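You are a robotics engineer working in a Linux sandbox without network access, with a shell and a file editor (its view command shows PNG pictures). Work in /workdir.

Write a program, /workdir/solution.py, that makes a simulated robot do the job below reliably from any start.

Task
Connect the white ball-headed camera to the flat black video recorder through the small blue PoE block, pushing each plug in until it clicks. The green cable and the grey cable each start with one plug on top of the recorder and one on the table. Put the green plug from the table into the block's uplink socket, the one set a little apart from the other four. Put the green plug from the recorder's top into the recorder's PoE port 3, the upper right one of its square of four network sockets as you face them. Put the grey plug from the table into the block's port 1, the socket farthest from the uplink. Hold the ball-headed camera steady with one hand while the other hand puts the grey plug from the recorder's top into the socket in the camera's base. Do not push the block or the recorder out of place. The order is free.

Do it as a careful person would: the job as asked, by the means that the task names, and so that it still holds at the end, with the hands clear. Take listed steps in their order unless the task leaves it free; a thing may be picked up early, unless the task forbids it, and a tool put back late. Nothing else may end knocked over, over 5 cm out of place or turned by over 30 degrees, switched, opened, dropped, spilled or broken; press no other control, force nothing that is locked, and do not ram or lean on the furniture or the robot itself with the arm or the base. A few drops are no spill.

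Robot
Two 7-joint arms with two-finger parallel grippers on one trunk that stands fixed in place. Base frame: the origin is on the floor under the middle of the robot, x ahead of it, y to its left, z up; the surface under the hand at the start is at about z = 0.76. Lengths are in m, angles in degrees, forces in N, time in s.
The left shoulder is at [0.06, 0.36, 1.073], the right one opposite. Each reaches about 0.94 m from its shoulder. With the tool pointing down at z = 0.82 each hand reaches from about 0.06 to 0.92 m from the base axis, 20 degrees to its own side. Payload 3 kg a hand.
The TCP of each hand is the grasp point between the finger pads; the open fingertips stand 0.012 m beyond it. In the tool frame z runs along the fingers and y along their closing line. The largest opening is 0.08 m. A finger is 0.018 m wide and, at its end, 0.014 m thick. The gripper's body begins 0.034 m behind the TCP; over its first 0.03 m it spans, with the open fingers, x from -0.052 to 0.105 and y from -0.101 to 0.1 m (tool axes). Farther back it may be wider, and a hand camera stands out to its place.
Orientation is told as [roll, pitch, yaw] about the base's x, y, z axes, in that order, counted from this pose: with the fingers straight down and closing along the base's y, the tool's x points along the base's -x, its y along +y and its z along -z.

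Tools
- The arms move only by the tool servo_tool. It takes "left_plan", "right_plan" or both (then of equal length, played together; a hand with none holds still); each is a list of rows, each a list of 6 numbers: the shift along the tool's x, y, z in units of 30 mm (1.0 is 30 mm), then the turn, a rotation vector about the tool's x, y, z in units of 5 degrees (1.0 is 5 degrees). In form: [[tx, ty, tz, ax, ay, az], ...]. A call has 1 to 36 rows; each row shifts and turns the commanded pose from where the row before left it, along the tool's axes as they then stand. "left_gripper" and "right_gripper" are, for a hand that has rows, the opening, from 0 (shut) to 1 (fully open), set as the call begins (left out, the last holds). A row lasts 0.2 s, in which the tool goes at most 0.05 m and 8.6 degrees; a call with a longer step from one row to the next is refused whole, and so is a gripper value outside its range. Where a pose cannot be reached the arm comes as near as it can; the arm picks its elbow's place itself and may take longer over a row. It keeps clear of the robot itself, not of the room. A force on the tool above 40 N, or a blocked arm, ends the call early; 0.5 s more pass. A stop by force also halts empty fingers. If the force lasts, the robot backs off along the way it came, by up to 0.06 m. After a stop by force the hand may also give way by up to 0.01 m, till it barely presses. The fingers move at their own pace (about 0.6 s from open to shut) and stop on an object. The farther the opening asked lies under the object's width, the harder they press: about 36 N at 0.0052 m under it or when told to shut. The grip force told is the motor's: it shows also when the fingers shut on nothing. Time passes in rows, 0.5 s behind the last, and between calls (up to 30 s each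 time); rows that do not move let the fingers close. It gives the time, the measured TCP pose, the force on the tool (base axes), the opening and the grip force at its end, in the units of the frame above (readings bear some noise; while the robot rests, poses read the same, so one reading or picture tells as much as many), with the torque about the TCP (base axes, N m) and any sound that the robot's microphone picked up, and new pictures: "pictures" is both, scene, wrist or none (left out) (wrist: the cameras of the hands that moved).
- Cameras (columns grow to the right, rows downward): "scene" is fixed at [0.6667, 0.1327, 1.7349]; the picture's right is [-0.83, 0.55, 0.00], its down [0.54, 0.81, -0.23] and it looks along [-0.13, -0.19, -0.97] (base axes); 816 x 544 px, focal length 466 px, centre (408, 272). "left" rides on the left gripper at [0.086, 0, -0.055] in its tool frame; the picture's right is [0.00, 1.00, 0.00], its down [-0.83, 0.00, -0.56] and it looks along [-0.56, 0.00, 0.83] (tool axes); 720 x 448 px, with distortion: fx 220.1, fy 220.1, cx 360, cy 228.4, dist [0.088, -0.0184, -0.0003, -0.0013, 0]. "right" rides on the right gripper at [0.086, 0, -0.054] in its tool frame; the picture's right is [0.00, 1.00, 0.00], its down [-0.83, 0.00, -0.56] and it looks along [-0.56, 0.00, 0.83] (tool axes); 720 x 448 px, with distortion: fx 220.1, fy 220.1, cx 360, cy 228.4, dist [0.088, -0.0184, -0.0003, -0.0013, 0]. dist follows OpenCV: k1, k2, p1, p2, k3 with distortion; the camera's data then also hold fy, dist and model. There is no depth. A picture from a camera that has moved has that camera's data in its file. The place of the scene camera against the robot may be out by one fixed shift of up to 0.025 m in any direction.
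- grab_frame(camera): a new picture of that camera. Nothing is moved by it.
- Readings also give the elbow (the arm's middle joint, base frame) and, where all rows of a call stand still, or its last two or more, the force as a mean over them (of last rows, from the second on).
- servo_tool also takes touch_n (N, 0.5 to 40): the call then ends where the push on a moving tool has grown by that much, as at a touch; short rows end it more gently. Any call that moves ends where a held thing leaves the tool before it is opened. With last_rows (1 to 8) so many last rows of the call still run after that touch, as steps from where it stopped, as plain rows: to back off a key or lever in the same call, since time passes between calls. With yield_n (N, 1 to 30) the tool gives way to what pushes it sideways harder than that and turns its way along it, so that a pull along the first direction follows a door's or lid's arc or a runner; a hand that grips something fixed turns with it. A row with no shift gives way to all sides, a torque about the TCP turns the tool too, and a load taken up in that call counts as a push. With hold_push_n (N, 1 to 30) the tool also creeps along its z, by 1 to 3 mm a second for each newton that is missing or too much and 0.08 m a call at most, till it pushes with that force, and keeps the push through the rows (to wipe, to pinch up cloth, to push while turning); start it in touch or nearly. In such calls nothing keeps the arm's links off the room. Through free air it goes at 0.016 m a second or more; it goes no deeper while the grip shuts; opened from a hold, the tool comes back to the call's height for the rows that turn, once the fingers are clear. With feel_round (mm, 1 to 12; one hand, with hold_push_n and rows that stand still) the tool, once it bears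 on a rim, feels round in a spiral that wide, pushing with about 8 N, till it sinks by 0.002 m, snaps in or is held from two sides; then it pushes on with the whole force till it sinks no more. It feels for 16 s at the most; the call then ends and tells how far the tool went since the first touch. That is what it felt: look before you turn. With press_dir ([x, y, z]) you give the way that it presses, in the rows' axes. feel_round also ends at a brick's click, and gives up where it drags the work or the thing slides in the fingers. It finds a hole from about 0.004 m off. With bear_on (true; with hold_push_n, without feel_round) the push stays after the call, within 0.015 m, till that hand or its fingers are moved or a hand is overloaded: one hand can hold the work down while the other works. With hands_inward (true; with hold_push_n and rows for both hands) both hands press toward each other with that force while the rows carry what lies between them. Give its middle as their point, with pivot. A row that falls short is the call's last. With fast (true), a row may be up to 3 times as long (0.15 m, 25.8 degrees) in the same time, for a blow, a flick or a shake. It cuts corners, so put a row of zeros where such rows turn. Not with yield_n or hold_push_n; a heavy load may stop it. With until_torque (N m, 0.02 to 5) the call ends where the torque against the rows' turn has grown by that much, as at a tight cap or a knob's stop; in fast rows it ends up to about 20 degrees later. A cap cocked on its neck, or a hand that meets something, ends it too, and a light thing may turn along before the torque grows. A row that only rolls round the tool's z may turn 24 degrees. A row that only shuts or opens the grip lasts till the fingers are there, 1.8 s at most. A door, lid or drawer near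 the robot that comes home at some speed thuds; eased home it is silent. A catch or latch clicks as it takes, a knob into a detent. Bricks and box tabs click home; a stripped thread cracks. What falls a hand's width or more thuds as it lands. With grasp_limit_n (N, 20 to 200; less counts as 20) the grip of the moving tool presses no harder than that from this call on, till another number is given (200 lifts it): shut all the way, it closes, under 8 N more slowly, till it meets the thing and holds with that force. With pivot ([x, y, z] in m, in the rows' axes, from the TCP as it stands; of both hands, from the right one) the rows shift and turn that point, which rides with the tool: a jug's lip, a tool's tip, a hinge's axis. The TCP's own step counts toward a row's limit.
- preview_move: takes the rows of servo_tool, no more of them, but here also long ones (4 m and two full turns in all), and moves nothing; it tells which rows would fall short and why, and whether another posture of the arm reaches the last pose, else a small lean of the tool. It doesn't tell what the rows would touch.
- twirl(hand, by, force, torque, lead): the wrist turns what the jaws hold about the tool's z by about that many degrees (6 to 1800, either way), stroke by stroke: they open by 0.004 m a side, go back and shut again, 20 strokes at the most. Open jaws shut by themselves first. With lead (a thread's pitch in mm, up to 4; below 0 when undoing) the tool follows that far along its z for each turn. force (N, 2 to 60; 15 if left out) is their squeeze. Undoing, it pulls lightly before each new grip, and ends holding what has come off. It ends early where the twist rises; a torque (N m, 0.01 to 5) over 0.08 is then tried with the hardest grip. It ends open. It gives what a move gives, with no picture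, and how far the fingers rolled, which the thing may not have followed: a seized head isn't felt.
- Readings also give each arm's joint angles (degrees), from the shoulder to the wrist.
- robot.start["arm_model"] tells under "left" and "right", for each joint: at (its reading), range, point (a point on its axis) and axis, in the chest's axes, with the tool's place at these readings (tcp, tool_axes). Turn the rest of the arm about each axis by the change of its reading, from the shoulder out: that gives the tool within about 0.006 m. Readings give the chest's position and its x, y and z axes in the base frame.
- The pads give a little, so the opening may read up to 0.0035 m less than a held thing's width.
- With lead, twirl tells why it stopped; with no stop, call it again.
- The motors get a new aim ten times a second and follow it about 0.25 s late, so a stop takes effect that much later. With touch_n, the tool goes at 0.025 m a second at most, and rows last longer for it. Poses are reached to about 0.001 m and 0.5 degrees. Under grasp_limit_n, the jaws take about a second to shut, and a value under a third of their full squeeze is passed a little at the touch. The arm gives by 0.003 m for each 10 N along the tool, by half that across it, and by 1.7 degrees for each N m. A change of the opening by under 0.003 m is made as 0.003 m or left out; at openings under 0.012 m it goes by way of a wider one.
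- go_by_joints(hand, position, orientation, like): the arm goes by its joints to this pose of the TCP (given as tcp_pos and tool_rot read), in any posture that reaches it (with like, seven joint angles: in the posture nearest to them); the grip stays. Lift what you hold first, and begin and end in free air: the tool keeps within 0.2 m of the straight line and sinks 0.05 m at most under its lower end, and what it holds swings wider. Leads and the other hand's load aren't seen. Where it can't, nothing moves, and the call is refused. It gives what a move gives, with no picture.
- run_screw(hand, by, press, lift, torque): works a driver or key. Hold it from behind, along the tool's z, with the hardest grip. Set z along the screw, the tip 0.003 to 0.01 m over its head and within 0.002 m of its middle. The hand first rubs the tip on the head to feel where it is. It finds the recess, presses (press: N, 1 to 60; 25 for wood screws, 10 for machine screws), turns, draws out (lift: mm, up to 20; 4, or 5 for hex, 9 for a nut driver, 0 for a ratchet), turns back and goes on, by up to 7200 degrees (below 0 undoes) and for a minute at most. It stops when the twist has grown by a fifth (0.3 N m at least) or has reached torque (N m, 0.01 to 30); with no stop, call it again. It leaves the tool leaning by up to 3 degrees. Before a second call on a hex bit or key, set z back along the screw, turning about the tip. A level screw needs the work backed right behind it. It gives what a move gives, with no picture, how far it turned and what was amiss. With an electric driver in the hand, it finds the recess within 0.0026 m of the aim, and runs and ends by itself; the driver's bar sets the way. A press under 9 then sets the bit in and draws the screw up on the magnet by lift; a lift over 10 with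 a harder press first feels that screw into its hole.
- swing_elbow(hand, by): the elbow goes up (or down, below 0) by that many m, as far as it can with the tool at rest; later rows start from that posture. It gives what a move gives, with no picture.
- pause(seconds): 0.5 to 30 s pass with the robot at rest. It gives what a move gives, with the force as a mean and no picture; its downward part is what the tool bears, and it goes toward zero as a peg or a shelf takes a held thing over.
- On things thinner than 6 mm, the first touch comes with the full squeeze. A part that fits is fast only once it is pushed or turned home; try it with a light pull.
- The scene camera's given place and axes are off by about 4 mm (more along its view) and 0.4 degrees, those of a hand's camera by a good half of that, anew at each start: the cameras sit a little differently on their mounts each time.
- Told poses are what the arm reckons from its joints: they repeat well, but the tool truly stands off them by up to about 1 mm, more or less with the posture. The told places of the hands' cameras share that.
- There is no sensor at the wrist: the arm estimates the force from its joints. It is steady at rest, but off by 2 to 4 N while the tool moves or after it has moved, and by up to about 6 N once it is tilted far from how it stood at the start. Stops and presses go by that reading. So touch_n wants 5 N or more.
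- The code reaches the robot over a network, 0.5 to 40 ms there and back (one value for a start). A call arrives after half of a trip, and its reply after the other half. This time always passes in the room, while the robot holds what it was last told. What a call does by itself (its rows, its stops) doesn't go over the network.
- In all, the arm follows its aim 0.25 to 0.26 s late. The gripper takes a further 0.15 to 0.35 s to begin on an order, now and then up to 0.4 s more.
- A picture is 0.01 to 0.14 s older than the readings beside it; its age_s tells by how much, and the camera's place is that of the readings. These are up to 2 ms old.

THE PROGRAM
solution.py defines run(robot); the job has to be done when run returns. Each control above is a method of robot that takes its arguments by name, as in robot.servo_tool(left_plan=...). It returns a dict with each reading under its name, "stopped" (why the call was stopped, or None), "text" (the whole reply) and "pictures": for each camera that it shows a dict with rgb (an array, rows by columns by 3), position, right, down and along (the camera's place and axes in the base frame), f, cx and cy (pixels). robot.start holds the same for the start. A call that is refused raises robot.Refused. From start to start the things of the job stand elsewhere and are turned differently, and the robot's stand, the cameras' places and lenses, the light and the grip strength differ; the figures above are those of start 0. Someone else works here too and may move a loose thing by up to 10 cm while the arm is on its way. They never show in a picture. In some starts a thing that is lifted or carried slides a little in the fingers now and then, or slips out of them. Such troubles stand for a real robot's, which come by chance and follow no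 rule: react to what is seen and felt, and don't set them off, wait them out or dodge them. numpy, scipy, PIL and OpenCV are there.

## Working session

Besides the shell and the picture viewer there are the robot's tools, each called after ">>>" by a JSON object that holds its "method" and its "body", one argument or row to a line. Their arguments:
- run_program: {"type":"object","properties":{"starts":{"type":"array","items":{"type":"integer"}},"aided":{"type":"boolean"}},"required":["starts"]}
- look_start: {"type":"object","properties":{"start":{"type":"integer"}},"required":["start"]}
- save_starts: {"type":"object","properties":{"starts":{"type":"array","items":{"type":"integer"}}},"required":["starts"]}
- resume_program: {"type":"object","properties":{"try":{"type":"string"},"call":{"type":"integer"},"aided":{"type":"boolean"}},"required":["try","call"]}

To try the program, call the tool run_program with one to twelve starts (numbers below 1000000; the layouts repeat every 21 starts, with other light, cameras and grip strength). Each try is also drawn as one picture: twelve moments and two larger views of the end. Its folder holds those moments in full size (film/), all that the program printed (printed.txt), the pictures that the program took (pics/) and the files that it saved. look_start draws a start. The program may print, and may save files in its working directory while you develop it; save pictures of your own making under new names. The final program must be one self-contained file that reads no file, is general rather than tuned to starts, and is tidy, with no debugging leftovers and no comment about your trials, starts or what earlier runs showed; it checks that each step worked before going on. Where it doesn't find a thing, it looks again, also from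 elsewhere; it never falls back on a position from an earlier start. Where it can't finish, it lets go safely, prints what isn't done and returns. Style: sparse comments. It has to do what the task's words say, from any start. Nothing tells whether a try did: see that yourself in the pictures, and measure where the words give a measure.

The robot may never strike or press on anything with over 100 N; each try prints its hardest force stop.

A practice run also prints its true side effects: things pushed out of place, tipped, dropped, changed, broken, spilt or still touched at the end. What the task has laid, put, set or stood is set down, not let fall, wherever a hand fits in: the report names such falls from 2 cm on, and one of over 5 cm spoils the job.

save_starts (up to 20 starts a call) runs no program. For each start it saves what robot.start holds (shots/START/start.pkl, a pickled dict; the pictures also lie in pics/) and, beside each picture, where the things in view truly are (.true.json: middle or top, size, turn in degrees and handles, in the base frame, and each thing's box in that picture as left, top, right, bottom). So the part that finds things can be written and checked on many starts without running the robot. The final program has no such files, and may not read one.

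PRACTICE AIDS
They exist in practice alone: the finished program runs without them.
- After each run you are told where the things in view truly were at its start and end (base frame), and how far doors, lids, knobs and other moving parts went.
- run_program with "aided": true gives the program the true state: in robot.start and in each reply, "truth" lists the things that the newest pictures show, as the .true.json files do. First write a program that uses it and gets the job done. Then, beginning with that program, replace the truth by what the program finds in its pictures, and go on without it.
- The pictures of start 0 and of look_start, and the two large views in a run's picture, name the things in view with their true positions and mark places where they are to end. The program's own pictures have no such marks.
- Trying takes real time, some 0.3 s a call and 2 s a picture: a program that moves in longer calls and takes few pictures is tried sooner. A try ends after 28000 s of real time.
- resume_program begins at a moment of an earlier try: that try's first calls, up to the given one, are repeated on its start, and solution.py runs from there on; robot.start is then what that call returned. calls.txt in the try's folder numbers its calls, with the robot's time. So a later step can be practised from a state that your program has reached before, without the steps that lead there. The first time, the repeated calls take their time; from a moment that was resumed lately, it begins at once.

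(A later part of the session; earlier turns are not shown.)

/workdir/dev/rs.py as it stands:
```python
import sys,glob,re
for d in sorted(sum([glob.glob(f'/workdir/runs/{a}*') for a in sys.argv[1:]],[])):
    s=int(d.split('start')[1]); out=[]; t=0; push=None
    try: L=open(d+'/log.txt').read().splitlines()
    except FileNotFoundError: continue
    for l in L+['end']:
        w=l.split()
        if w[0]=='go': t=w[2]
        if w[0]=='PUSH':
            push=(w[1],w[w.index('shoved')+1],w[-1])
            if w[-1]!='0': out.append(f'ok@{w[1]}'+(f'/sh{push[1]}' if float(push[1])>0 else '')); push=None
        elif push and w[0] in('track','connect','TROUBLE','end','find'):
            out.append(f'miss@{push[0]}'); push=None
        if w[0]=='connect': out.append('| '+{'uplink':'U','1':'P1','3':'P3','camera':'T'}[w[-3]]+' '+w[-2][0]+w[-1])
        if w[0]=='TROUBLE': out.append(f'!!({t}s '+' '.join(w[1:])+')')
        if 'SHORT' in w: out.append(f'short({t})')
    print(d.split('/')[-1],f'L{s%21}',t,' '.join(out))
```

>>> {"method": "run_program", "body": {
  "starts": [22,29,25,23,24,31,26,28,21,27],
  "aided": true
}}

```text
start 22: the program ran to its end; ended at 209 s after 119 calls; force stops 0; side effects: none; picture: runs/016_start22/film.png
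truly, at the start (base frame, m): second green network plug middle [0.72, 0.13, 0.765], turned -90.0 degrees; poe block uplink port middle [0.843, 0.159, 0.774], turned -90.0 degrees; first green network plug middle [0.691, -0.356, 0.813], turned -55.0 degrees; second grey network plug middle [0.69, 0.24, 0.765], turned -90.0 degrees; first poe block port middle [0.843, 0.249, 0.774], turned -90.0 degrees; turret camera middle [0.604, -0.022, 0.776], turned 85.0 degrees; first grey network plug middle [0.67, -0.23, 0.812], turned -91.0 degrees; camera adapter lead middle [0.588, 0.32, 0.771]; camera power plug middle [0.67, 0.34, 0.765], turned 180.0 degrees; second grey network plug latch middle [0.704, 0.24, 0.77], turned to -0.0 degrees (shut 0.0, open 8.0); recorder poe adapter lead middle [0.541, 0.317, 0.765]; recorder poe adapter middle [0.58, 0.474, 0.809], turned -90.0 degrees; camera adapter middle [0.72, 0.478, 0.805], turned -90.0 degrees; first grey network plug latch middle [0.683, -0.23, 0.817], turned to -0.0 degrees (shut 0.0, open 8.0); recorder poe power plug middle [0.5, 0.36, 0.765], turned 180.0 degrees; second left outlet switch middle [0.676, 0.49, 0.801], turned to 12.0 degrees (shut -12.0, open 12.0)
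truly, at the end (base frame, m): second green network plug middle [0.827, 0.158, 0.773], turned -90.0 degrees; poe block uplink port middle [0.845, 0.158, 0.774], turned -90.0 degrees; first green network plug middle [0.61, -0.304, 0.79], turned -55.0 degrees; third poe port middle [0.625, -0.294, 0.791], turned -55.0 degrees; second grey network plug middle [0.827, 0.248, 0.773], turned -90.0 degrees; first poe block port middle [0.844, 0.248, 0.774], turned -90.0 degrees; turret camera middle [0.603, -0.022, 0.776], turned 84.0 degrees; first grey network plug middle [0.665, -0.029, 0.77], turned 84.0 degrees; first left outlet switch middle [0.536, 0.49, 0.801], turned to 12.0 degrees (shut -12.0, open 12.0); recorder poe adapter middle [0.58, 0.474, 0.809], turned -90.0 degrees; recorder poe power plug middle [0.5, 0.36, 0.765], turned 180.0 degrees; recorder poe adapter lead middle [0.541, 0.317, 0.765]; camera adapter lead middle [0.588, 0.32, 0.771]; second left outlet switch middle [0.676, 0.49, 0.801], turned to 12.0 degrees (shut -12.0, open 12.0); camera power plug middle [0.67, 0.34, 0.765], turned 180.0 degrees; camera adapter middle [0.72, 0.478, 0.805], turned -90.0 degrees
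truly, parts that move: second grey network plug latch turns from 0 (shut) to 8 (open) degrees: -0 at the start, -0 to -0 on the way, -0 at the end; first grey network plug latch turns from 0 (shut) to 8 (open) degrees: -0 at the start, -0 to -0 on the way, -0 at the end; second left outlet switch turns from -12 (shut) to 12 (open) degrees: 12 at the start, 12 to 12 on the way, 12 at the end; second green network plug latch turns from 0 (shut) to 8 (open) degrees: -0 at the start, -0 to -0 on the way, -0 at the end; turret camera head turns from 0 (shut) to 60 (open) degrees: -0 at the start, -0 to 1.1 on the way, 1 at the end; first green network plug latch turns from 0 (shut) to 8 (open) degrees: -0 at the start, -0 to -0 on the way, -0 at the end; first blue network plug latch turns from 0 (shut) to 8 (open) degrees: -0 at the start, -0 to -0 on the way, -0 at the end; second blue network plug latch turns from 0 (shut) to 8 (open) degrees: -0 at the start, -0 to -0 on the way, -0 at the end

start 29: the program ran to its end; ended at 221 s after 122 calls; force stops 0; side effects: grey plug a was not pressed home; picture: runs/016_start29/film.png
truly, at the start (base frame, m): second green network plug middle [0.72, 0.13, 0.765], turned -90.0 degrees; poe block uplink port middle [0.843, 0.159, 0.774], turned -90.0 degrees; first green network plug middle [0.692, -0.356, 0.813], turned -55.0 degrees; third poe port middle [0.625, -0.294, 0.791], turned -55.0 degrees; second grey network plug middle [0.69, 0.24, 0.765], turned -90.0 degrees; first poe block port middle [0.843, 0.249, 0.774], turned -90.0 degrees; turret camera middle [0.625, -0.01, 0.776], turned -163.0 degrees; first grey network plug middle [0.67, -0.23, 0.812], turned -90.0 degrees;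 turret camera network port middle [0.612, 0.033, 0.771], turned -163.0 degrees; first green network plug latch middle [0.702, -0.348, 0.819], turned to -0.0 degrees (shut 0.0, open 8.0); recorder poe adapter lead middle [0.541, 0.317, 0.765]; first grey network plug latch middle [0.683, -0.23, 0.816], turned to -0.0 degrees (shut 0.0, open 8.0); camera adapter lead middle [0.582, 0.327, 0.771]; turret camera head middle [0.627, -0.017, 0.817], turned to -0.0 degrees (shut 0.0, open 60.0); recorder poe power plug middle [0.5, 0.36, 0.765], turned 180.0 degrees; second grey network plug latch middle [0.704, 0.24, 0.77], turned to -0.0 degrees (shut 0.0, open 8.0)
truly, at the end (base frame, m): second green network plug middle [0.828, 0.158, 0.773], turned -90.0 degrees; poe block uplink port middle [0.846, 0.158, 0.774], turned -90.0 degrees; first green network plug middle [0.61, -0.304, 0.79], turned -55.0 degrees; third poe port middle [0.625, -0.294, 0.791], turned -55.0 degrees; second grey network plug middle [0.827, 0.248, 0.773], turned -90.0 degrees; first poe block port middle [0.845, 0.248, 0.774], turned -90.0 degrees; turret camera middle [0.625, -0.009, 0.776], turned -164.0 degrees; first grey network plug middle [0.733, -0.102, 0.775], turned -110.0 degrees; turret camera network port middle [0.613, 0.033, 0.771], turned -164.0 degrees; first left outlet switch middle [0.536, 0.49, 0.801], turned to 12.0 degrees (shut -12.0, open 12.0); recorder poe adapter middle [0.58, 0.474, 0.809], turned -90.0 degrees; recorder poe power plug middle [0.5, 0.36, 0.765], turned 180.0 degrees; recorder poe adapter lead middle [0.541, 0.317, 0.765]; camera adapter lead middle [0.582, 0.327, 0.771]; camera power plug middle [0.67, 0.34, 0.765], turned 180.0 degrees; alarm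 input terminal block middle [0.743, -0.493, 0.791], turned -55.0 degrees
truly, parts that move: first green network plug latch turns from 0 (shut) to 8 (open) degrees: -0 at the start, -0 to -0 on the way, -0 at the end; first grey network plug latch turns from 0 (shut) to 8 (open) degrees: -0 at the start, -0 to -0 on the way, -0 at the end; turret camera head turns from 0 (shut) to 60 (open) degrees: -0 at the start, -0 to 0.3 on the way, 0.2 at the end; second grey network plug latch turns from 0 (shut) to 8 (open) degrees: -0 at the start, -0 to -0 on the way, -0 at the end; second green network plug latch turns from 0 (shut) to 8 (open) degrees: -0 at the start, -0 to -0 on the way, -0 at the end; first blue network plug latch turns from 0 (shut) to 8 (open) degrees: -0 at the start, -0 to -0 on the way, -0 at the end; second blue network plug latch turns from 0 (shut) to 8 (open) degrees: -0 at the start, -0 to -0 on the way, -0 at the end; first left outlet switch turns from -12 (shut) to 12 (open) degrees: 12 at the start, 12 to 12 on the way, 12 at the end
Trouble with the grey plug from the recorder in the camera: the camera is no longer where it was.
Trouble with the grey plug from the recorder in the camera: the left hand was stopped on its way.
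Trouble with the grey plug from the recorder in the camera: the left hand was stopped on its way.
Trouble with the grey plug from the recorder in the camera: the left hand was stopped on its way.
Trouble with the grey plug from the recorder in the camera: the left hand was stopped on its way.
NOT done: the grey plug from the recorder in the camera

start 25: the program ran to its end; ended at 300 s after 155 calls; force stops 0; side effects: none; picture: runs/016_start25/film.png
truly, at the start (base frame, m): second green network plug middle [0.82, 0.18, 0.765], turned -90.0 degrees; poe block uplink port middle [0.943, 0.209, 0.774], turned -90.0 degrees; first green network plug middle [0.792, -0.306, 0.813], turned -55.0 degrees; third poe port middle [0.725, -0.244, 0.791], turned -55.0 degrees; second grey network plug middle [0.79, 0.29, 0.765], turned -90.0 degrees; first poe block port middle [0.943, 0.299, 0.774], turned -90.0 degrees; turret camera middle [0.71, 0.02, 0.776], turned -90.0 degrees; first grey network plug middle [0.77, -0.18, 0.812], turned -90.0 degrees; turret camera network port middle [0.666, 0.02, 0.771], turned -90.0 degrees; recorder poe adapter lead middle [0.641, 0.367, 0.765]; camera adapter lead middle [0.69, 0.373, 0.771]; recorder poe power plug middle [0.6, 0.41, 0.765], turned 180.0 degrees; recorder poe adapter middle [0.68, 0.524, 0.809], turned -90.0 degrees; camera power plug middle [0.77, 0.39, 0.765], turned 180.0 degrees; first grey network plug latch middle [0.783, -0.18, 0.816], turned to -0.0 degrees (shut 0.0, open 8.0); second grey network plug latch middle [0.804, 0.29, 0.77], turned to -0.0 degrees (shut 0.0, open 8.0)
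truly, at the end (base frame, m): second green network plug middle [0.928, 0.209, 0.773], turned -91.0 degrees; poe block uplink port middle [0.946, 0.208, 0.774], turned -91.0 degrees; first green network plug middle [0.71, -0.254, 0.79], turned -55.0 degrees; third poe port middle [0.725, -0.244, 0.791], turned -55.0 degrees; second grey network plug middle [0.929, 0.299, 0.773], turned -91.0 degrees; turret camera middle [0.711, 0.02, 0.776], turned -90.0 degrees; first grey network plug middle [0.649, 0.02, 0.77], turned -90.0 degrees; turret camera network port middle [0.667, 0.02, 0.771], turned -90.0 degrees; recorder poe adapter lead middle [0.641, 0.367, 0.765]; camera adapter lead middle [0.69, 0.373, 0.771]; camera power plug middle [0.77, 0.39, 0.765], turned 180.0 degrees; camera lead splitter middle [0.455, -0.76, 0.765], turned -90.0 degrees; camera network lead middle [0.42, -0.78, 0.771]; camera power lead middle [0.448, -0.781, 0.766]; camera power socket middle [0.37, -0.78, 0.767], turned -90.0 degrees; alarm input terminal block middle [0.843, -0.443, 0.791], turned -55.0 degrees
truly, parts that move: first grey network plug latch turns from 0 (shut) to 8 (open) degrees: -0 at the start, -0 to -0 on the way, -0 at the end; second grey network plug latch turns from 0 (shut) to 8 (open) degrees: -0 at the start, -0 to -0 on the way, -0 at the end; turret camera head turns from 0 (shut) to 60 (open) degrees: -0 at the start, -0 to -0 on the way, 0 at the end; second green network plug latch turns from 0 (shut) to 8 (open) degrees: -0 at the start, -0 to -0 on the way, -0 at the end; first green network plug latch turns from 0 (shut) to 8 (open) degrees: -0 at the start, -0 to -0 on the way, -0 at the end; first blue network plug latch turns from 0 (shut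) to 8 (open) degrees: -0 at the start, -0 to -0 on the way, -0 at the end; second blue network plug latch turns from 0 (shut) to 8 (open) degrees: -0 at the start, -0 to -0 on the way, -0 at the end; first left outlet switch turns from -12 (shut) to 12 (open) degrees: 12 at the start, 12 to 12 on the way, 12 at the end
Trouble with the grey plug from the table in the block's port 1: the plug has slid in the fingers.
Trouble with the grey plug from the recorder in the camera: the plug is not where it seemed to be.
Trouble with the grey plug from the recorder in the camera: the plug is not where it seemed to be.

start 23: the program ran to its end; ended at 191 s after 102 calls; force stops 0; side effects: none; picture: runs/016_start23/film.png
truly, at the start (base frame, m): second green network plug middle [0.72, 0.28, 0.765], turned -90.0 degrees; poe block uplink port middle [0.843, 0.309, 0.774], turned -90.0 degrees; first green network plug middle [0.692, -0.206, 0.813], turned -55.0 degrees; third poe port middle [0.625, -0.144, 0.791], turned -55.0 degrees; second grey network plug middle [0.69, 0.39, 0.765], turned -90.0 degrees; first poe block port middle [0.843, 0.399, 0.774], turned -90.0 degrees; turret camera middle [0.651, 0.135, 0.776], turned -84.0 degrees; first grey network plug middle [0.67, -0.08, 0.812], turned -90.0 degrees; turret camera network port middle [0.607, 0.13, 0.771], turned -84.0 degrees; recorder poe adapter lead middle [0.541, 0.468, 0.765]; camera adapter lead middle [0.587, 0.471, 0.771]; recorder poe power plug middle [0.5, 0.51, 0.765], turned 180.0 degrees; turret camera head middle [0.658, 0.136, 0.817], turned to -0.0 degrees (shut 0.0, open 60.0); grey network cable middle [0.565, -0.055, 0.769]; second grey network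 plug latch middle [0.704, 0.39, 0.77], turned to -0.0 degrees (shut 0.0, open 8.0); camera power plug middle [0.67, 0.49, 0.765], turned 180.0 degrees
truly, at the end (base frame, m): second green network plug middle [0.726, 0.28, 0.765], turned -91.0 degrees; poe block uplink port middle [0.843, 0.309, 0.774], turned -90.0 degrees; first green network plug middle [0.611, -0.154, 0.79], turned -55.0 degrees; third poe port middle [0.625, -0.144, 0.791], turned -55.0 degrees; second grey network plug middle [0.825, 0.399, 0.773], turned -90.0 degrees; turret camera middle [0.651, 0.135, 0.776], turned -84.0 degrees; first grey network plug middle [0.589, 0.128, 0.77], turned -84.0 degrees; turret camera network port middle [0.607, 0.13, 0.771], turned -84.0 degrees; recorder poe power plug middle [0.5, 0.51, 0.765], turned 180.0 degrees; recorder poe adapter lead middle [0.541, 0.468, 0.765]; camera adapter lead middle [0.587, 0.471, 0.771]; recorder poe adapter middle [0.58, 0.624, 0.809], turned -90.0 degrees; first left outlet switch middle [0.536, 0.64, 0.801], turned to 12.0 degrees (shut -12.0, open 12.0); camera power plug middle [0.67, 0.49, 0.765], turned 180.0 degrees; camera lead splitter middle [0.355, -0.66, 0.765], turned -90.0 degrees; recorder power plug middle [0.7, -0.54, 0.765], turned 0.0 degrees
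truly, parts that move: turret camera head turns from 0 (shut) to 60 (open) degrees: -0 at the start, -0.1 to -0 on the way, -0.1 at the end; second grey network plug latch turns from 0 (shut) to 8 (open) degrees: -0 at the start, -0 to -0 on the way, -0 at the end; second green network plug latch turns from 0 (shut) to 8 (open) degrees: -0 at the start, -0 to -0 on the way, -0 at the end; first blue network plug latch turns from 0 (shut) to 8 (open) degrees: -0 at the start, -0 to -0 on the way, -0 at the end; second blue network plug latch turns from 0 (shut) to 8 (open) degrees: -0 at the start, -0 to -0 on the way, -0 at the end; first green network plug latch turns from 0 (shut) to 8 (open) degrees: -0 at the start, -0 to -0 on the way, -0 at the end; first grey network plug latch turns from 0 (shut) to 8 (open) degrees: -0 at the start, -0 to -0 on the way, -0 at the end; recorder power switch turns from -12 (shut) to 12 (open) degrees: -12 at the start, -12 to -12 on the way, -12 at the end
Trouble with the green plug from the table in the block's uplink: no hand reaches both the plug and its socket.
Trouble with the green plug from the table in the block's uplink: the right hand was stopped on its way.
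Trouble with the green plug from the table in the block's uplink: the right hand was stopped on its way.
Trouble with the green plug from the table in the block's uplink: the right hand was stopped on its way.
Trouble with the green plug from the table in the block's uplink: the right hand was stopped on its way.
NOT done: the green plug from the table in the block's uplink

start 24: the program ran to its end; ended at 210 s after 117 calls; force stops 0; side effects: none; picture: runs/016_start24/film.png
truly, at the start (base frame, m): second green network plug middle [0.77, 0.18, 0.765], turned -90.0 degrees; poe block uplink port middle [0.893, 0.209, 0.774], turned -90.0 degrees; first green network plug middle [0.741, -0.306, 0.813], turned -55.0 degrees; third poe port middle [0.675, -0.244, 0.791], turned -55.0 degrees; second grey network plug middle [0.74, 0.29, 0.765], turned -90.0 degrees; first poe block port middle [0.893, 0.299, 0.774], turned -90.0 degrees; turret camera middle [0.68, 0.029, 0.776], turned -80.0 degrees; first grey network plug middle [0.72, -0.18, 0.812], turned -90.0 degrees; turret camera network port middle [0.637, 0.021, 0.771], turned -80.0 degrees; first green network plug latch middle [0.752, -0.298, 0.819], turned to -0.0 degrees (shut 0.0, open 8.0); first grey network plug latch middle [0.733, -0.18, 0.816], turned to -0.0 degrees (shut 0.0, open 8.0); recorder poe adapter lead middle [0.591, 0.367, 0.765]; recorder poe power plug middle [0.55, 0.41, 0.765], turned 180.0 degrees; grey network cable middle [0.608, -0.144, 0.769]; camera adapter lead middle [0.634, 0.372, 0.771]; turret camera head middle [0.687, 0.03, 0.817], turned to -0.0 degrees (shut 0.0, open 60.0)
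truly, at the end (base frame, m): second green network plug middle [0.876, 0.209, 0.773], turned -90.0 degrees; first green network plug middle [0.66, -0.254, 0.79], turned -55.0 degrees; third poe port middle [0.675, -0.244, 0.791], turned -55.0 degrees; second grey network plug middle [0.876, 0.299, 0.773], turned -90.0 degrees; turret camera middle [0.68, 0.029, 0.776], turned -80.0 degrees; first grey network plug middle [0.619, 0.018, 0.77], turned -80.0 degrees; turret camera network port middle [0.637, 0.021, 0.771], turned -80.0 degrees; recorder poe power plug middle [0.55, 0.41, 0.765], turned 180.0 degrees; first left outlet switch middle [0.586, 0.54, 0.801], turned to 12.0 degrees (shut -12.0, open 12.0); recorder poe adapter middle [0.63, 0.524, 0.809], turned -90.0 degrees; recorder poe adapter lead middle [0.591, 0.367, 0.765]; camera adapter lead middle [0.634, 0.372, 0.771]; camera power plug middle [0.72, 0.39, 0.765], turned 180.0 degrees; second left outlet switch middle [0.726, 0.54, 0.801], turned to 12.0 degrees (shut -12.0, open 12.0); camera adapter middle [0.77, 0.528, 0.805], turned -90.0 degrees; alarm input terminal block middle [0.793, -0.443, 0.791], turned -55.0 degrees
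truly, parts that move: first green network plug latch turns from 0 (shut) to 8 (open) degrees: -0 at the start, -0 to -0 on the way, -0 at the end; first grey network plug latch turns from 0 (shut) to 8 (open) degrees: -0 at the start, -0 to -0 on the way, -0 at the end; turret camera head turns from 0 (shut) to 60 (open) degrees: -0 at the start, -0.1 to -0 on the way, -0.1 at the end; second grey network plug latch turns from 0 (shut) to 8 (open) degrees: -0 at the start, -0 to -0 on the way, -0 at the end; second green network plug latch turns from 0 (shut) to 8 (open) degrees: -0 at the start, -0 to -0 on the way, -0 at the end; first blue network plug latch turns from 0 (shut) to 8 (open) degrees: -0 at the start, -0 to -0 on the way, -0 at the end; second blue network plug latch turns from 0 (shut) to 8 (open) degrees: -0 at the start, -0 to -0 on the way, -0 at the end; first left outlet switch turns from -12 (shut) to 12 (open) degrees: 12 at the start, 12 to 12 on the way, 12 at the end

start 31: the program ran to its end; ended at 209 s after 117 calls; force stops 0; side effects: none; picture: runs/016_start31/film.png
truly, at the start (base frame, m): second green network plug middle [0.72, 0.23, 0.765], turned -90.0 degrees; poe block uplink port middle [0.843, 0.259, 0.774], turned -90.0 degrees; first green network plug middle [0.692, -0.256, 0.813], turned -55.0 degrees; third poe port middle [0.625, -0.194, 0.791], turned -55.0 degrees; second grey network plug middle [0.69, 0.34, 0.765], turned -90.0 degrees; first poe block port middle [0.843, 0.349, 0.774], turned -90.0 degrees; turret camera middle [0.635, 0.083, 0.776], turned -81.0 degrees; first grey network plug middle [0.67, -0.13, 0.812], turned -90.0 degrees; turret camera network port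 middle [0.591, 0.077, 0.771], turned -81.0 degrees; grey network cable middle [0.559, -0.095, 0.769]; first grey network plug latch middle [0.684, -0.13, 0.816], turned to -0.0 degrees (shut 0.0, open 8.0); first green network plug latch middle [0.702, -0.248, 0.819], turned to -0.0 degrees (shut 0.0, open 8.0); camera adapter lead middle [0.585, 0.427, 0.771]; recorder poe adapter lead middle [0.541, 0.417, 0.765]; recorder poe power plug middle [0.5, 0.46, 0.765], turned 180.0 degrees; second grey network plug latch middle [0.704, 0.34, 0.77], turned to -0.0 degrees (shut 0.0, open 8.0)
truly, at the end (base frame, m): second green network plug middle [0.826, 0.259, 0.773], turned -90.0 degrees; first green network plug middle [0.611, -0.204, 0.79], turned -55.0 degrees; third poe port middle [0.625, -0.194, 0.791], turned -55.0 degrees; second grey network plug middle [0.826, 0.349, 0.773], turned -90.0 degrees; turret camera middle [0.636, 0.084, 0.776], turned -81.0 degrees; first grey network plug middle [0.575, 0.074, 0.77], turned -81.0 degrees; turret camera network port middle [0.592, 0.077, 0.771], turned -81.0 degrees; recorder poe power plug middle [0.5, 0.46, 0.765], turned 180.0 degrees; recorder poe adapter lead middle [0.541, 0.417, 0.765]; camera adapter lead middle [0.585, 0.427, 0.771]; recorder poe adapter middle [0.58, 0.574, 0.809], turned -90.0 degrees; first left outlet switch middle [0.536, 0.59, 0.801], turned to 12.0 degrees (shut -12.0, open 12.0); camera power plug middle [0.67, 0.44, 0.766], turned 180.0 degrees; second left outlet switch middle [0.676, 0.59, 0.801], turned to 12.0 degrees (shut -12.0, open 12.0); alarm input terminal block middle [0.743, -0.393, 0.791], turned -55.0 degrees; camera adapter middle [0.72, 0.578, 0.805], turned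 -90.0 degrees
truly, parts that move: first grey network plug latch turns from 0 (shut) to 8 (open) degrees: -0 at the start, -0 to -0 on the way, -0 at the end; first green network plug latch turns from 0 (shut) to 8 (open) degrees: -0 at the start, -0 to -0 on the way, -0 at the end; second grey network plug latch turns from 0 (shut) to 8 (open) degrees: -0 at the start, -0 to -0 on the way, -0 at the end; turret camera head turns from 0 (shut) to 60 (open) degrees: -0 at the start, -0 to 0.3 on the way, 0.1 at the end; second green network plug latch turns from 0 (shut) to 8 (open) degrees: -0 at the start, -0 to -0 on the way, -0 at the end; first blue network plug latch turns from 0 (shut) to 8 (open) degrees: -0 at the start, -0 to -0 on the way, -0 at the end; second blue network plug latch turns from 0 (shut) to 8 (open) degrees: -0 at the start, -0 to -0 on the way, -0 at the end; first left outlet switch turns from -12 (shut) to 12 (open) degrees: 12 at the start, 12 to 12 on the way, 12 at the end

start 26: the program ran to its end; ended at 219 s after 117 calls; force stops 0; side effects: none; picture: runs/016_start26/film.png
truly, at the start (base frame, m): second green network plug middle [0.77, 0.23, 0.765], turned -90.0 degrees; poe block uplink port middle [0.893, 0.259, 0.774], turned -90.0 degrees; first green network plug middle [0.741, -0.256, 0.813], turned -55.0 degrees; third poe port middle [0.675, -0.194, 0.791], turned -55.0 degrees; second grey network plug middle [0.741, 0.34, 0.765], turned -90.0 degrees; first poe block port middle [0.893, 0.349, 0.774], turned -90.0 degrees; turret camera middle [0.671, 0.086, 0.776], turned -103.0 degrees; first grey network plug middle [0.72, -0.13, 0.812], turned -90.0 degrees; turret camera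 network port middle [0.628, 0.096, 0.771], turned -103.0 degrees; first green network plug latch middle [0.752, -0.248, 0.819], turned to -0.0 degrees (shut 0.0, open 8.0); first grey network plug latch middle [0.734, -0.13, 0.816], turned to -0.0 degrees (shut 0.0, open 8.0); recorder poe adapter lead middle [0.591, 0.417, 0.765]; camera adapter lead middle [0.638, 0.427, 0.771]; recorder poe power plug middle [0.55, 0.46, 0.765], turned 180.0 degrees; recorder poe adapter middle [0.63, 0.574, 0.809], turned -90.0 degrees; grey network cable middle [0.611, -0.099, 0.772]
truly, at the end (base frame, m): second green network plug middle [0.876, 0.259, 0.773], turned -90.0 degrees; poe block uplink port middle [0.893, 0.259, 0.774], turned -90.0 degrees; first green network plug middle [0.661, -0.204, 0.79], turned -55.0 degrees; third poe port middle [0.675, -0.194, 0.791], turned -55.0 degrees; second grey network plug middle [0.876, 0.349, 0.773], turned -90.0 degrees; turret camera middle [0.671, 0.086, 0.776], turned -102.0 degrees; first grey network plug middle [0.61, 0.099, 0.77], turned -102.0 degrees; recorder poe power plug middle [0.55, 0.46, 0.765], turned 180.0 degrees; recorder poe adapter lead middle [0.591, 0.417, 0.765]; camera adapter lead middle [0.638, 0.427, 0.771]; camera lead splitter middle [0.405, -0.71, 0.765], turned -90.0 degrees; camera power lead middle [0.398, -0.731, 0.766]; camera network lead middle [0.37, -0.73, 0.771]; alarm input terminal block middle [0.793, -0.393, 0.791], turned -55.0 degrees; alarm output terminal block middle [0.793, -0.393, 0.777], turned -55.0 degrees; camera power socket middle [0.32, -0.73, 0.767], turned -90.0 degrees
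truly, parts that move: first green network plug latch turns from 0 (shut) to 8 (open) degrees: -0 at the start, -0 to -0 on the way, -0 at the end; first grey network plug latch turns from 0 (shut) to 8 (open) degrees: -0 at the start, -0 to -0 on the way, -0 at the end; turret camera head turns from 0 (shut) to 60 (open) degrees: -0 at the start, -0.2 to -0 on the way, -0.2 at the end; second green network plug latch turns from 0 (shut) to 8 (open) degrees: -0 at the start, -0 to -0 on the way, -0 at the end; second grey network plug latch turns from 0 (shut) to 8 (open) degrees: -0 at the start, -0 to -0 on the way, -0 at the end; first blue network plug latch turns from 0 (shut) to 8 (open) degrees: -0 at the start, -0 to -0 on the way, -0 at the end; second blue network plug latch turns from 0 (shut) to 8 (open) degrees: -0 at the start, -0 to -0 on the way, -0 at the end; first left outlet switch turns from -12 (shut) to 12 (open) degrees: 12 at the start, 12 to 12 on the way, 12 at the end

start 28: the program ran to its end; ended at 231 s after 128 calls; force stops 0; side effects: none; picture: runs/016_start28/film.png
truly, at the start (base frame, m): second green network plug middle [0.77, 0.28, 0.765], turned -90.0 degrees; poe block uplink port middle [0.893, 0.309, 0.774], turned -90.0 degrees; first green network plug middle [0.742, -0.206, 0.813], turned -55.0 degrees; third poe port middle [0.675, -0.144, 0.791], turned -55.0 degrees; second grey network plug middle [0.74, 0.39, 0.765], turned -90.0 degrees; first poe block port middle [0.893, 0.399, 0.774], turned -90.0 degrees; turret camera middle [0.66, 0.12, 0.776], turned -90.0 degrees; first grey network plug middle [0.72, -0.08, 0.812], turned -90.0 degrees; turret camera network port middle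 [0.616, 0.12, 0.771], turned -90.0 degrees; first grey network plug latch middle [0.733, -0.08, 0.816], turned to -0.0 degrees (shut 0.0, open 8.0); first green network plug latch middle [0.752, -0.198, 0.818], turned to -0.0 degrees (shut 0.0, open 8.0); recorder poe adapter lead middle [0.591, 0.467, 0.765]; camera adapter lead middle [0.64, 0.473, 0.771]; recorder poe power plug middle [0.55, 0.51, 0.765], turned 180.0 degrees; green network cable middle [0.809, -0.028, 0.79]; turret camera head middle [0.667, 0.12, 0.817], turned to -0.0 degrees (shut 0.0, open 60.0)
truly, at the end (base frame, m): second green network plug middle [0.878, 0.309, 0.773], turned -89.0 degrees; poe block uplink port middle [0.895, 0.309, 0.774], turned -89.0 degrees; first green network plug middle [0.661, -0.154, 0.79], turned -55.0 degrees; third poe port middle [0.675, -0.144, 0.791], turned -55.0 degrees; second grey network plug middle [0.742, 0.39, 0.766], turned -92.0 degrees; first poe block port middle [0.895, 0.399, 0.774], turned -89.0 degrees; turret camera middle [0.661, 0.12, 0.776], turned -90.0 degrees; first grey network plug middle [0.599, 0.12, 0.77], turned -90.0 degrees; turret camera network port middle [0.616, 0.12, 0.771], turned -90.0 degrees; recorder poe power plug middle [0.55, 0.51, 0.765], turned 180.0 degrees; recorder poe adapter lead middle [0.591, 0.467, 0.765]; camera adapter lead middle [0.636, 0.472, 0.771]; first left outlet switch middle [0.586, 0.64, 0.801], turned to 12.0 degrees (shut -12.0, open 12.0); recorder poe adapter middle [0.63, 0.624, 0.809], turned -90.0 degrees; camera lead splitter middle [0.405, -0.66, 0.765], turned -90.0 degrees; camera power lead middle [0.398, -0.681, 0.766]
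truly, parts that move: first grey network plug latch turns from 0 (shut) to 8 (open) degrees: -0 at the start, -0 to -0 on the way, -0 at the end; first green network plug latch turns from 0 (shut) to 8 (open) degrees: -0 at the start, -0 to -0 on the way, -0 at the end; turret camera head turns from 0 (shut) to 60 (open) degrees: -0 at the start, -0 to 0.1 on the way, -0 at the end; second grey network plug latch turns from 0 (shut) to 8 (open) degrees: -0 at the start, -0 to -0 on the way, -0 at the end; second green network plug latch turns from 0 (shut) to 8 (open) degrees: -0 at the start, -0 to 2.5 on the way, -0 at the end; second blue network plug latch turns from 0 (shut) to 8 (open) degrees: -0 at the start, -0 to -0 on the way, -0 at the end; first blue network plug latch turns from 0 (shut) to 8 (open) degrees: -0 at the start, -0 to -0 on the way, -0 at the end; recorder power switch turns from -12 (shut) to 12 (open) degrees: -12 at the start, -12 to -12 on the way, -12 at the end
Trouble with the grey plug from the table in the block's port 1: the plug has slid in the fingers.
Trouble with the grey plug from the table in the block's port 1: the right hand was stopped on its way.
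Trouble with the grey plug from the table in the block's port 1: the right hand was stopped on its way.
Trouble with the grey plug from the table in the block's port 1: the right hand was stopped on its way.
Trouble with the grey plug from the table in the block's port 1: the right hand was stopped on its way.
NOT done: the grey plug from the table in the block's port 1

start 21: the program ran to its end; ended at 215 s after 118 calls; force stops 0; side effects: none; picture: runs/016_start21/film.png
truly, at the start (base frame, m): second green network plug middle [0.72, 0.13, 0.765], turned -90.0 degrees; poe block uplink port middle [0.843, 0.159, 0.774], turned -90.0 degrees; first green network plug middle [0.691, -0.356, 0.813], turned -55.0 degrees; second grey network plug middle [0.691, 0.24, 0.765], turned -90.0 degrees; first poe block port middle [0.843, 0.249, 0.774], turned -90.0 degrees; turret camera middle [0.616, -0.022, 0.776], turned -85.0 degrees; first grey network plug middle [0.67, -0.23, 0.812], turned -90.0 degrees; turret camera network port middle [0.572, -0.026, 0.771], turned -85.0 degrees; first grey network plug latch middle [0.684, -0.23, 0.816], turned to -0.0 degrees (shut 0.0, open 8.0); recorder poe adapter lead middle [0.541, 0.317, 0.765]; camera adapter lead middle [0.584, 0.321, 0.771]; grey network cable middle [0.56, -0.194, 0.772]; recorder poe power plug middle [0.5, 0.36, 0.765], turned 180.0 degrees; turret camera head middle [0.623, -0.021, 0.817], turned to -0.0 degrees (shut 0.0, open 60.0); second grey network plug latch middle [0.704, 0.24, 0.77], turned to -0.0 degrees (shut 0.0, open 8.0); first green network plug latch middle [0.702, -0.348, 0.819], turned to -0.0 degrees (shut 0.0, open 8.0)
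truly, at the end (base frame, m): second green network plug middle [0.829, 0.159, 0.773], turned -90.0 degrees; poe block uplink port middle [0.847, 0.159, 0.774], turned -90.0 degrees; first green network plug middle [0.61, -0.304, 0.79], turned -55.0 degrees; third poe port middle [0.625, -0.294, 0.791], turned -55.0 degrees; second grey network plug middle [0.828, 0.249, 0.773], turned -90.0 degrees; first poe block port middle [0.846, 0.249, 0.774], turned -90.0 degrees; turret camera middle [0.617, -0.022, 0.776], turned -85.0 degrees; first grey network plug middle [0.555, -0.027, 0.77], turned -85.0 degrees; turret camera network port middle [0.573, -0.026, 0.771], turned -85.0 degrees; first left outlet switch middle [0.536, 0.49, 0.801], turned to 12.0 degrees (shut -12.0, open 12.0); recorder poe adapter middle [0.58, 0.474, 0.809], turned -90.0 degrees; recorder poe power plug middle [0.5, 0.36, 0.765], turned 180.0 degrees; recorder poe adapter lead middle [0.541, 0.317, 0.765]; camera adapter lead middle [0.584, 0.321, 0.771]; second left outlet switch middle [0.676, 0.49, 0.801], turned to 12.0 degrees (shut -12.0, open 12.0); camera power plug middle [0.67, 0.34, 0.765], turned 180.0 degrees
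truly, parts that move: first grey network plug latch turns from 0 (shut) to 8 (open) degrees: -0 at the start, -0 to 3.2 on the way, -0 at the end; turret camera head turns from 0 (shut) to 60 (open) degrees: -0 at the start, -0 to 0.3 on the way, 0.2 at the end; second grey network plug latch turns from 0 (shut) to 8 (open) degrees: -0 at the start, -0 to -0 on the way, -0 at the end; first green network plug latch turns from 0 (shut) to 8 (open) degrees: -0 at the start, -0 to -0 on the way, -0 at the end; second green network plug latch turns from 0 (shut) to 8 (open) degrees: -0 at the start, -0 to -0 on the way, -0 at the end; first blue network plug latch turns from 0 (shut) to 8 (open) degrees: -0 at the start, -0 to -0 on the way, -0 at the end; second blue network plug latch turns from 0 (shut) to 8 (open) degrees: -0 at the start, -0 to -0 on the way, -0 at the end; first left outlet switch turns from -12 (shut) to 12 (open) degrees: 12 at the start, 12 to 12 on the way, 12 at the end

start 27: the program ran to its end; ended at 242 s after 142 calls; force stops 0; side effects: none; picture: runs/016_start27/film.png
truly, at the start (base frame, m): second green network plug middle [0.72, 0.23, 0.765], turned -90.0 degrees; poe block uplink port middle [0.843, 0.259, 0.774], turned -90.0 degrees; first green network plug middle [0.692, -0.256, 0.813], turned -55.0 degrees; second grey network plug middle [0.69, 0.34, 0.765], turned -90.0 degrees; first poe block port middle [0.843, 0.349, 0.774], turned -90.0 degrees; turret camera middle [0.61, 0.07, 0.776], turned -90.0 degrees; first grey network plug middle [0.67, -0.13, 0.812], turned -90.0 degrees; turret camera network port middle [0.566, 0.07, 0.771], turned -90.0 degrees; first grey network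 plug latch middle [0.684, -0.13, 0.816], turned to -0.0 degrees (shut 0.0, open 8.0); camera adapter lead middle [0.59, 0.423, 0.771]; recorder poe adapter lead middle [0.541, 0.418, 0.765]; first green network plug latch middle [0.702, -0.248, 0.818], turned to -0.0 degrees (shut 0.0, open 8.0); recorder poe power plug middle [0.5, 0.46, 0.765], turned 180.0 degrees; turret camera head middle [0.617, 0.07, 0.817], turned to -0.0 degrees (shut 0.0, open 60.0); recorder poe adapter middle [0.58, 0.574, 0.809], turned -90.0 degrees; second grey network plug latch middle [0.704, 0.34, 0.77], turned to -0.0 degrees (shut 0.0, open 8.0)
truly, at the end (base frame, m): second green network plug middle [0.826, 0.259, 0.773], turned -90.0 degrees; poe block uplink port middle [0.844, 0.259, 0.774], turned -90.0 degrees; first green network plug middle [0.611, -0.204, 0.79], turned -55.0 degrees; third poe port middle [0.625, -0.194, 0.791], turned -55.0 degrees; second grey network plug middle [0.826, 0.349, 0.773], turned -90.0 degrees; turret camera middle [0.61, 0.07, 0.776], turned -90.0 degrees; first grey network plug middle [0.548, 0.07, 0.77], turned -90.0 degrees; turret camera network port middle [0.566, 0.07, 0.771], turned -90.0 degrees; recorder poe power plug middle [0.5, 0.46, 0.765], turned 180.0 degrees; recorder poe adapter lead middle [0.541, 0.418, 0.765]; camera adapter lead middle [0.59, 0.423, 0.771]; recorder poe adapter middle [0.58, 0.574, 0.809], turned -90.0 degrees; first left outlet switch middle [0.536, 0.59, 0.801], turned to 12.0 degrees (shut -12.0, open 12.0); camera power plug middle [0.67, 0.44, 0.765], turned 180.0 degrees; second left outlet switch middle [0.676, 0.59, 0.801], turned to 12.0 degrees (shut -12.0, open 12.0); alarm input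 terminal block middle [0.743, -0.393, 0.791], turned -55.0 degrees
truly, parts that move: first grey network plug latch turns from 0 (shut) to 8 (open) degrees: -0 at the start, -0 to -0 on the way, -0 at the end; first green network plug latch turns from 0 (shut) to 8 (open) degrees: -0 at the start, -0 to -0 on the way, -0 at the end; turret camera head turns from 0 (shut) to 60 (open) degrees: -0 at the start, -0.1 to -0 on the way, -0.1 at the end; second grey network plug latch turns from 0 (shut) to 8 (open) degrees: -0 at the start, -0 to -0 on the way, -0 at the end; second green network plug latch turns from 0 (shut) to 8 (open) degrees: -0 at the start, -0 to -0 on the way, -0 at the end; first blue network plug latch turns from 0 (shut) to 8 (open) degrees: -0 at the start, -0 to -0 on the way, -0 at the end; second blue network plug latch turns from 0 (shut) to 8 (open) degrees: -0 at the start, -0 to -0 on the way, -0 at the end; first left outlet switch turns from -12 (shut) to 12 (open) degrees: 12 at the start, 12 to 12 on the way, 12 at the end
```

```bash
cd /workdir
python3 dev/rs.py 016 | cut -c1-420
```

```text
016_start21 L0 214.9 | U l14 ok@14/sh3.1 | P1 l14 ok@14/sh1.2 | P3 r14 ok@14 | T r20 ok@15
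016_start22 L1 209.1 | U l14 ok@14/sh1.5 | P1 l14 ok@14/sh0.6 | P3 r14 ok@14 | T r20 ok@14 short(187.4) short(190.1) short(194.3)
016_start23 L2 191.4 !!(6.7s no hand reaches both the plug and its socket) | P1 l14 ok@14 | P3 r14 ok@14 | T r20 ok@14 short(173.5) !!(173.5s the right hand was stopped on its way) short(175.8) !!(175.8s the right hand was stopped on its way) short(178.0) !!(178.0s the right hand was stopped on its way) short(180.3) !!(180.3s the right hand was stopped on its way)
016_start24 L3 210.4 | U l14 ok@14 | P1 l14 ok@14/sh1.5 | P3 r14 ok@14 | T r20 ok@14
016_start25 L4 299.8 | U l26 ok@14/sh1.1 | P1 l21 !!(73.5s the plug has slid in the fingers) | P3 r14 ok@14 | T r20 !!(143.3s the plug is not where it seemed to be) | P1 l22 ok@14/sh0.9 | T r20 !!(211.5s the plug is not where it seemed to be) | T r20 ok@14
016_start26 L5 218.6 | U l14 ok@14 | P1 l14 ok@14/sh1.2 | P3 r14 ok@14 | T r20 ok@14
016_start27 L6 241.5 | U l14 ok@14/sh0.6 | P1 l14 miss@4 miss@8 ok@14/sh2.3 | P3 r14 ok@14 | T r20 ok@14
016_start28 L7 231.2 | U l14 ok@15/sh1.9 | P1 l14 !!(72.3s the plug has slid in the fingers) short(77.5) | P3 r14 ok@14 | T r20 ok@14 short(201.3) !!(201.3s the right hand was stopped on its way) short(203.9) short(206.8) !!(206.8s the right hand was stopped on its way) short(209.2) short(212.1) !!(212.1s the right hand was stopped on its way) short(214.7) short(217.6) !!(217.6s the right hand was stopped on its way)
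016_start29 L8 220.8 | U l14 ok@14/sh0.6 | P1 l14 ok@14/sh0.9 | P3 r14 ok@14 | T l20 !!(176.7s the camera is no longer where it was) short(187.9) short(190.3) short(191.7) !!(191.7s the left hand was stopped on its way) short(194.5) short(195.8) !!(195.8s the left hand was stopped on its way) short(198.7) short(199.9) !!(199.9s the left hand was stopped on its way) short(202.8) short(204.0) !!(204.0s the left hand wa
016_start31 L10 209.3 | U l14 ok@14/sh1.1 | P1 l14 ok@14/sh0.3 | P3 r14 ok@14 | T r20 ok@14
```

```bash
cd /workdir; head -24 runs/016_start23/log.txt | cut -c1-160; echo; grep -n -B7 -A3 -m1 SHORT runs/016_start23/log.txt | cut -c1-200; echo; grep -n -B14 -A8 -m1 TROUBLE runs/016_start28/log.txt | cut -c1-200
```

```text
go left 3.1 [ 620. 210. 1000. 0. -8. 0.] err [0.3 0.1 0.2] 0.2 F [-0.6 2. 0.1] 0.08 0.0    
go right 6.7 [ 620. -210. 1000. 0. -8. 0.] err [ 0.1 0.4 -0.2] 0.1 F [-0.6 0.7 0.6] 0.08 0.1    
PIC 1 left 
PIC 2 right 
find PoE block [873.41 351.88 758.58 0.08 0. -0. ] 0.84
find recorder [ 806.26 -172.69 759.74 34.78 -0. -0. ] 0.57
find camera [659.44 135.59 760.7 6.16 -0. 0. ] 0.86
plug grey [689.49 389.54 764.95 -1.22 -0. -0. ] 0.84
plug green [719.02 279.32 764.94 -1.87 -0. 0. ] 0.65
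plug green [ 755.87 -353.76 764.96 124.41 -0. 0. ] 0.69
plug grey [ 703.15 -587.44 764.89 178.53 0. 0. ] 0.69
plug grey [ 687.37 -550.02 764.99 -87.81 -0. 0. ] 0.74
plug grey [ 703.07 -512.3 765.05 -179.95 0. -0. ] 0.63
plug grey [ 724.09 -514.85 764.99 -5.16 0. -0. ] 0.67
plug grey [ 724.32 -613.1 765.1 6.41 -0. -0. ] 0.57
plug green [ 679.37 -280.54 765.17 132.51 0. -0. ] 0.52
plug grey [ 724.17 -532.03 764.98 -5.06 0. -0. ] 0.58
plug green [ 719.76 -303.73 765.04 -13.63 0. 0. ] 0.53
plug grey [ 724.45 -551.01 764.88 3.94 0. -0. ] 0.56
plug grey [ 533.07 -177.49 765.24 -92.78 -0. -0. ] 0.59
plug grey [668.03 -80.19 812.13 0.38 -0. -0. ] 0.79
plug green [ 690.58 -205.32 812.01 35.23 -0. 0. ] 0.69
TROUBLE no hand reaches both the plug and its socket
go left 14.1 [ 620. 210. 1000. 0. -8. 0.] err [0.2 0.1 0.2] 0.2 F [-0.2 1.8 -0.2] 0.08 0.1    

201-PUSH 14 nose [14.26 -0. -1.23] reached 14.3 lag -0.3 shoved 0.0 F [ 0.7 0.83 -0.4 ] 1
202-go left 154.9 [ 666.82 138.03 817.27 -173.85 20.03 14.99] err [-0.22 0.07 0.33] 0.4 F [0.6 3. 1.7] 0.08 0.1    
203-go left 156.5 [ 684.9 155.58 871.72 -173.85 20.03 14.99] err [0.1 0.02 0.28] 0.3 F [-0.3 1.4 -2.2] 0.08 0.0    
204-go left 159.4 [ 714.7 378.99 929.93 -173.85 20.03 14.99] err [-0.2 0.01 -0.23] 0.1 F [-0.8 1.8 0.5] 0.08 0.0    
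205-go right 161.0 [580.82 126.78 781.13 6.25 19.93 0.17] err [ 0.08 -0.18 0.07] 0.1 F [ 0.9 -0.5 -0.1] 0.0245 0.0    
206-go right 162.5 [580.82 126.78 831.13 6.25 19.93 0.17] err [ 0.28 -0.48 -0.13] 0.1 F [ 0. -0.4 0.5] 0.0245 0.0    
207-go left 171.6 [ 620. 210. 1000. 0. -8. 0.] err [0.3 0.1 0.4] 0.3 F [1.5 1.1 0.2] 0.08 0.1    
208:go right 173.5 [ 620. -210. 1000. 0. -8. 0.] err [-38.8 337.1 -95.6] 28.4 F [ 0.1 -1.2 -0.6] 0.08 0.1   SHORT 
209-TROUBLE the right hand was stopped on its way
210-go left 175.0 [ 620. 210. 1000. 0. -8. 0.] err [0.3 0. 0.4] 0.4 F [ 1.2 1.1 -0.4] 0.08 0.0    
211-go right 175.8 [ 620. -210. 1000. 0. -8. 0.] err [-38.8 337.1 -95.7] 28.4 F [ 0.1 -1.2 -0.6] 0.08 0.1   SHORT 

91-go left 62.5 [733.12 390.32 789.02 -0.06 14. -0. ] err [ 0.18 0.28 -0.12] 0.3 F [-0.6 -0.1 -1.3] 0.0317 0.0    
92-go left 64.2 [733.12 390.32 775.02 -0.06 14. -0. ] err [ 0.68 0.28 -0.22] 0.3 F [-0.9 -0.1 0.4] 0.0317 0.1    
93-go left 65.9 [733.15 390.28 775.03 -0.04 14. -0.04] err [ 0.55 0.42 -0.23] 0.3 F [-0.5 0. 0.8] 0.0125 34.8    
94-PIC 15 left [('second grey plug', [741, 390, 765], 0, 89)]
95-held [-0. -0.01 0.25 -0.01 -0.36 0. ] nose [-0. -0.01 0.11] 0.73 1.0
96-go left 68.7 [825.28 397.03 820. 0.86 14.56 -0.3 ] err [ 0.22 0.17 -0. ] 0.1 F [-1.7 -1.7 -0.6] 0.0122 35.0    
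97-go left 70.2 [833.62 372.14 820. 0.86 14.56 -0.3 ] err [-0.72 -0.44 -0.2 ] 0.2 F [-0.7 0.9 -2.1] 0.0122 34.8    
98-PIC 16 left [('second grey plug', [839, 371, 806], 1, 113), ('first poe block port', [895, 399, 774], 1, 90)]
99-held [ 0.44 0.02 -1.72 0.01 14.19 -0. ] nose [-0.25 0.02 3.79] 0.64 0.87
100-go left 72.3 [835.53 422.16 823.1 0.85 0.38 -0.28] err [-0.23 -0.06 -0.1 ] 0.0 F [ 0.9 0.5 -0.8] 0.0122 35.2    
101-PIC 17 left [('second grey plug', [838, 422, 808], 1, 99), ('first poe block port', [895, 399, 774], 1, 90)]
102-held [-0. 0.01 0.08 -0.01 -0.11 0. ] nose [-0. 0.01 0.04] 0.67 0.8
103-track PoE block [886.9 398.71 773.91 0.3 -0.03 0.02] 0.83 2
104-grip 0.5 5.1 0.7
105:TROUBLE the plug has slid in the fingers
106-go left 75.4 [733.81 390.32 799.58 -0.06 10. -0. ] err [0.29 0.58 0.32] 0.3 F [-0.2 1.2 -0.6] 0.0122 35.2    
107-go left 77.5 [733.81 390.32 776.58 -0.06 10. -0. ] err [0.69 0.48 8.82] 0.4 F [ 0.8 -1.1 0.8] 0.0122 35.2 stopped in row 8 (left hand): the force on the tool changed by as much as was asked; the c
108-go left 79.3 [734.5 390.8 785.4 0. 9.6 -0.2] err [-0.3 -0.7 -0.5] 0.5 F [0.7 0.1 0.3] 0.0242 0.0    
109-go left 80.8 [734.5 390.8 835.4 0. 9.6 -0.2] err [-0.9 -0.7 -0.5] 0.5 F [-0.5 -0.3 -1.2] 0.0242 0.0    
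110-go left 84.5 [ 620. 210. 1000. 0. -8. 0.] err [-2.5 -0.6 -1.9] 0.6 F [ 1.3 1.5 -0.4] 0.0799 0.2    
111-go right 87.8 [ 620. -210. 1000. 0. -8. 0.] err [ 0.2 -0.3 -1.1] 0.4 F [ 1. 0.3 -1.6] 0.0799 0.0    
112-PIC 18 left 
113-PIC 19 right 
```

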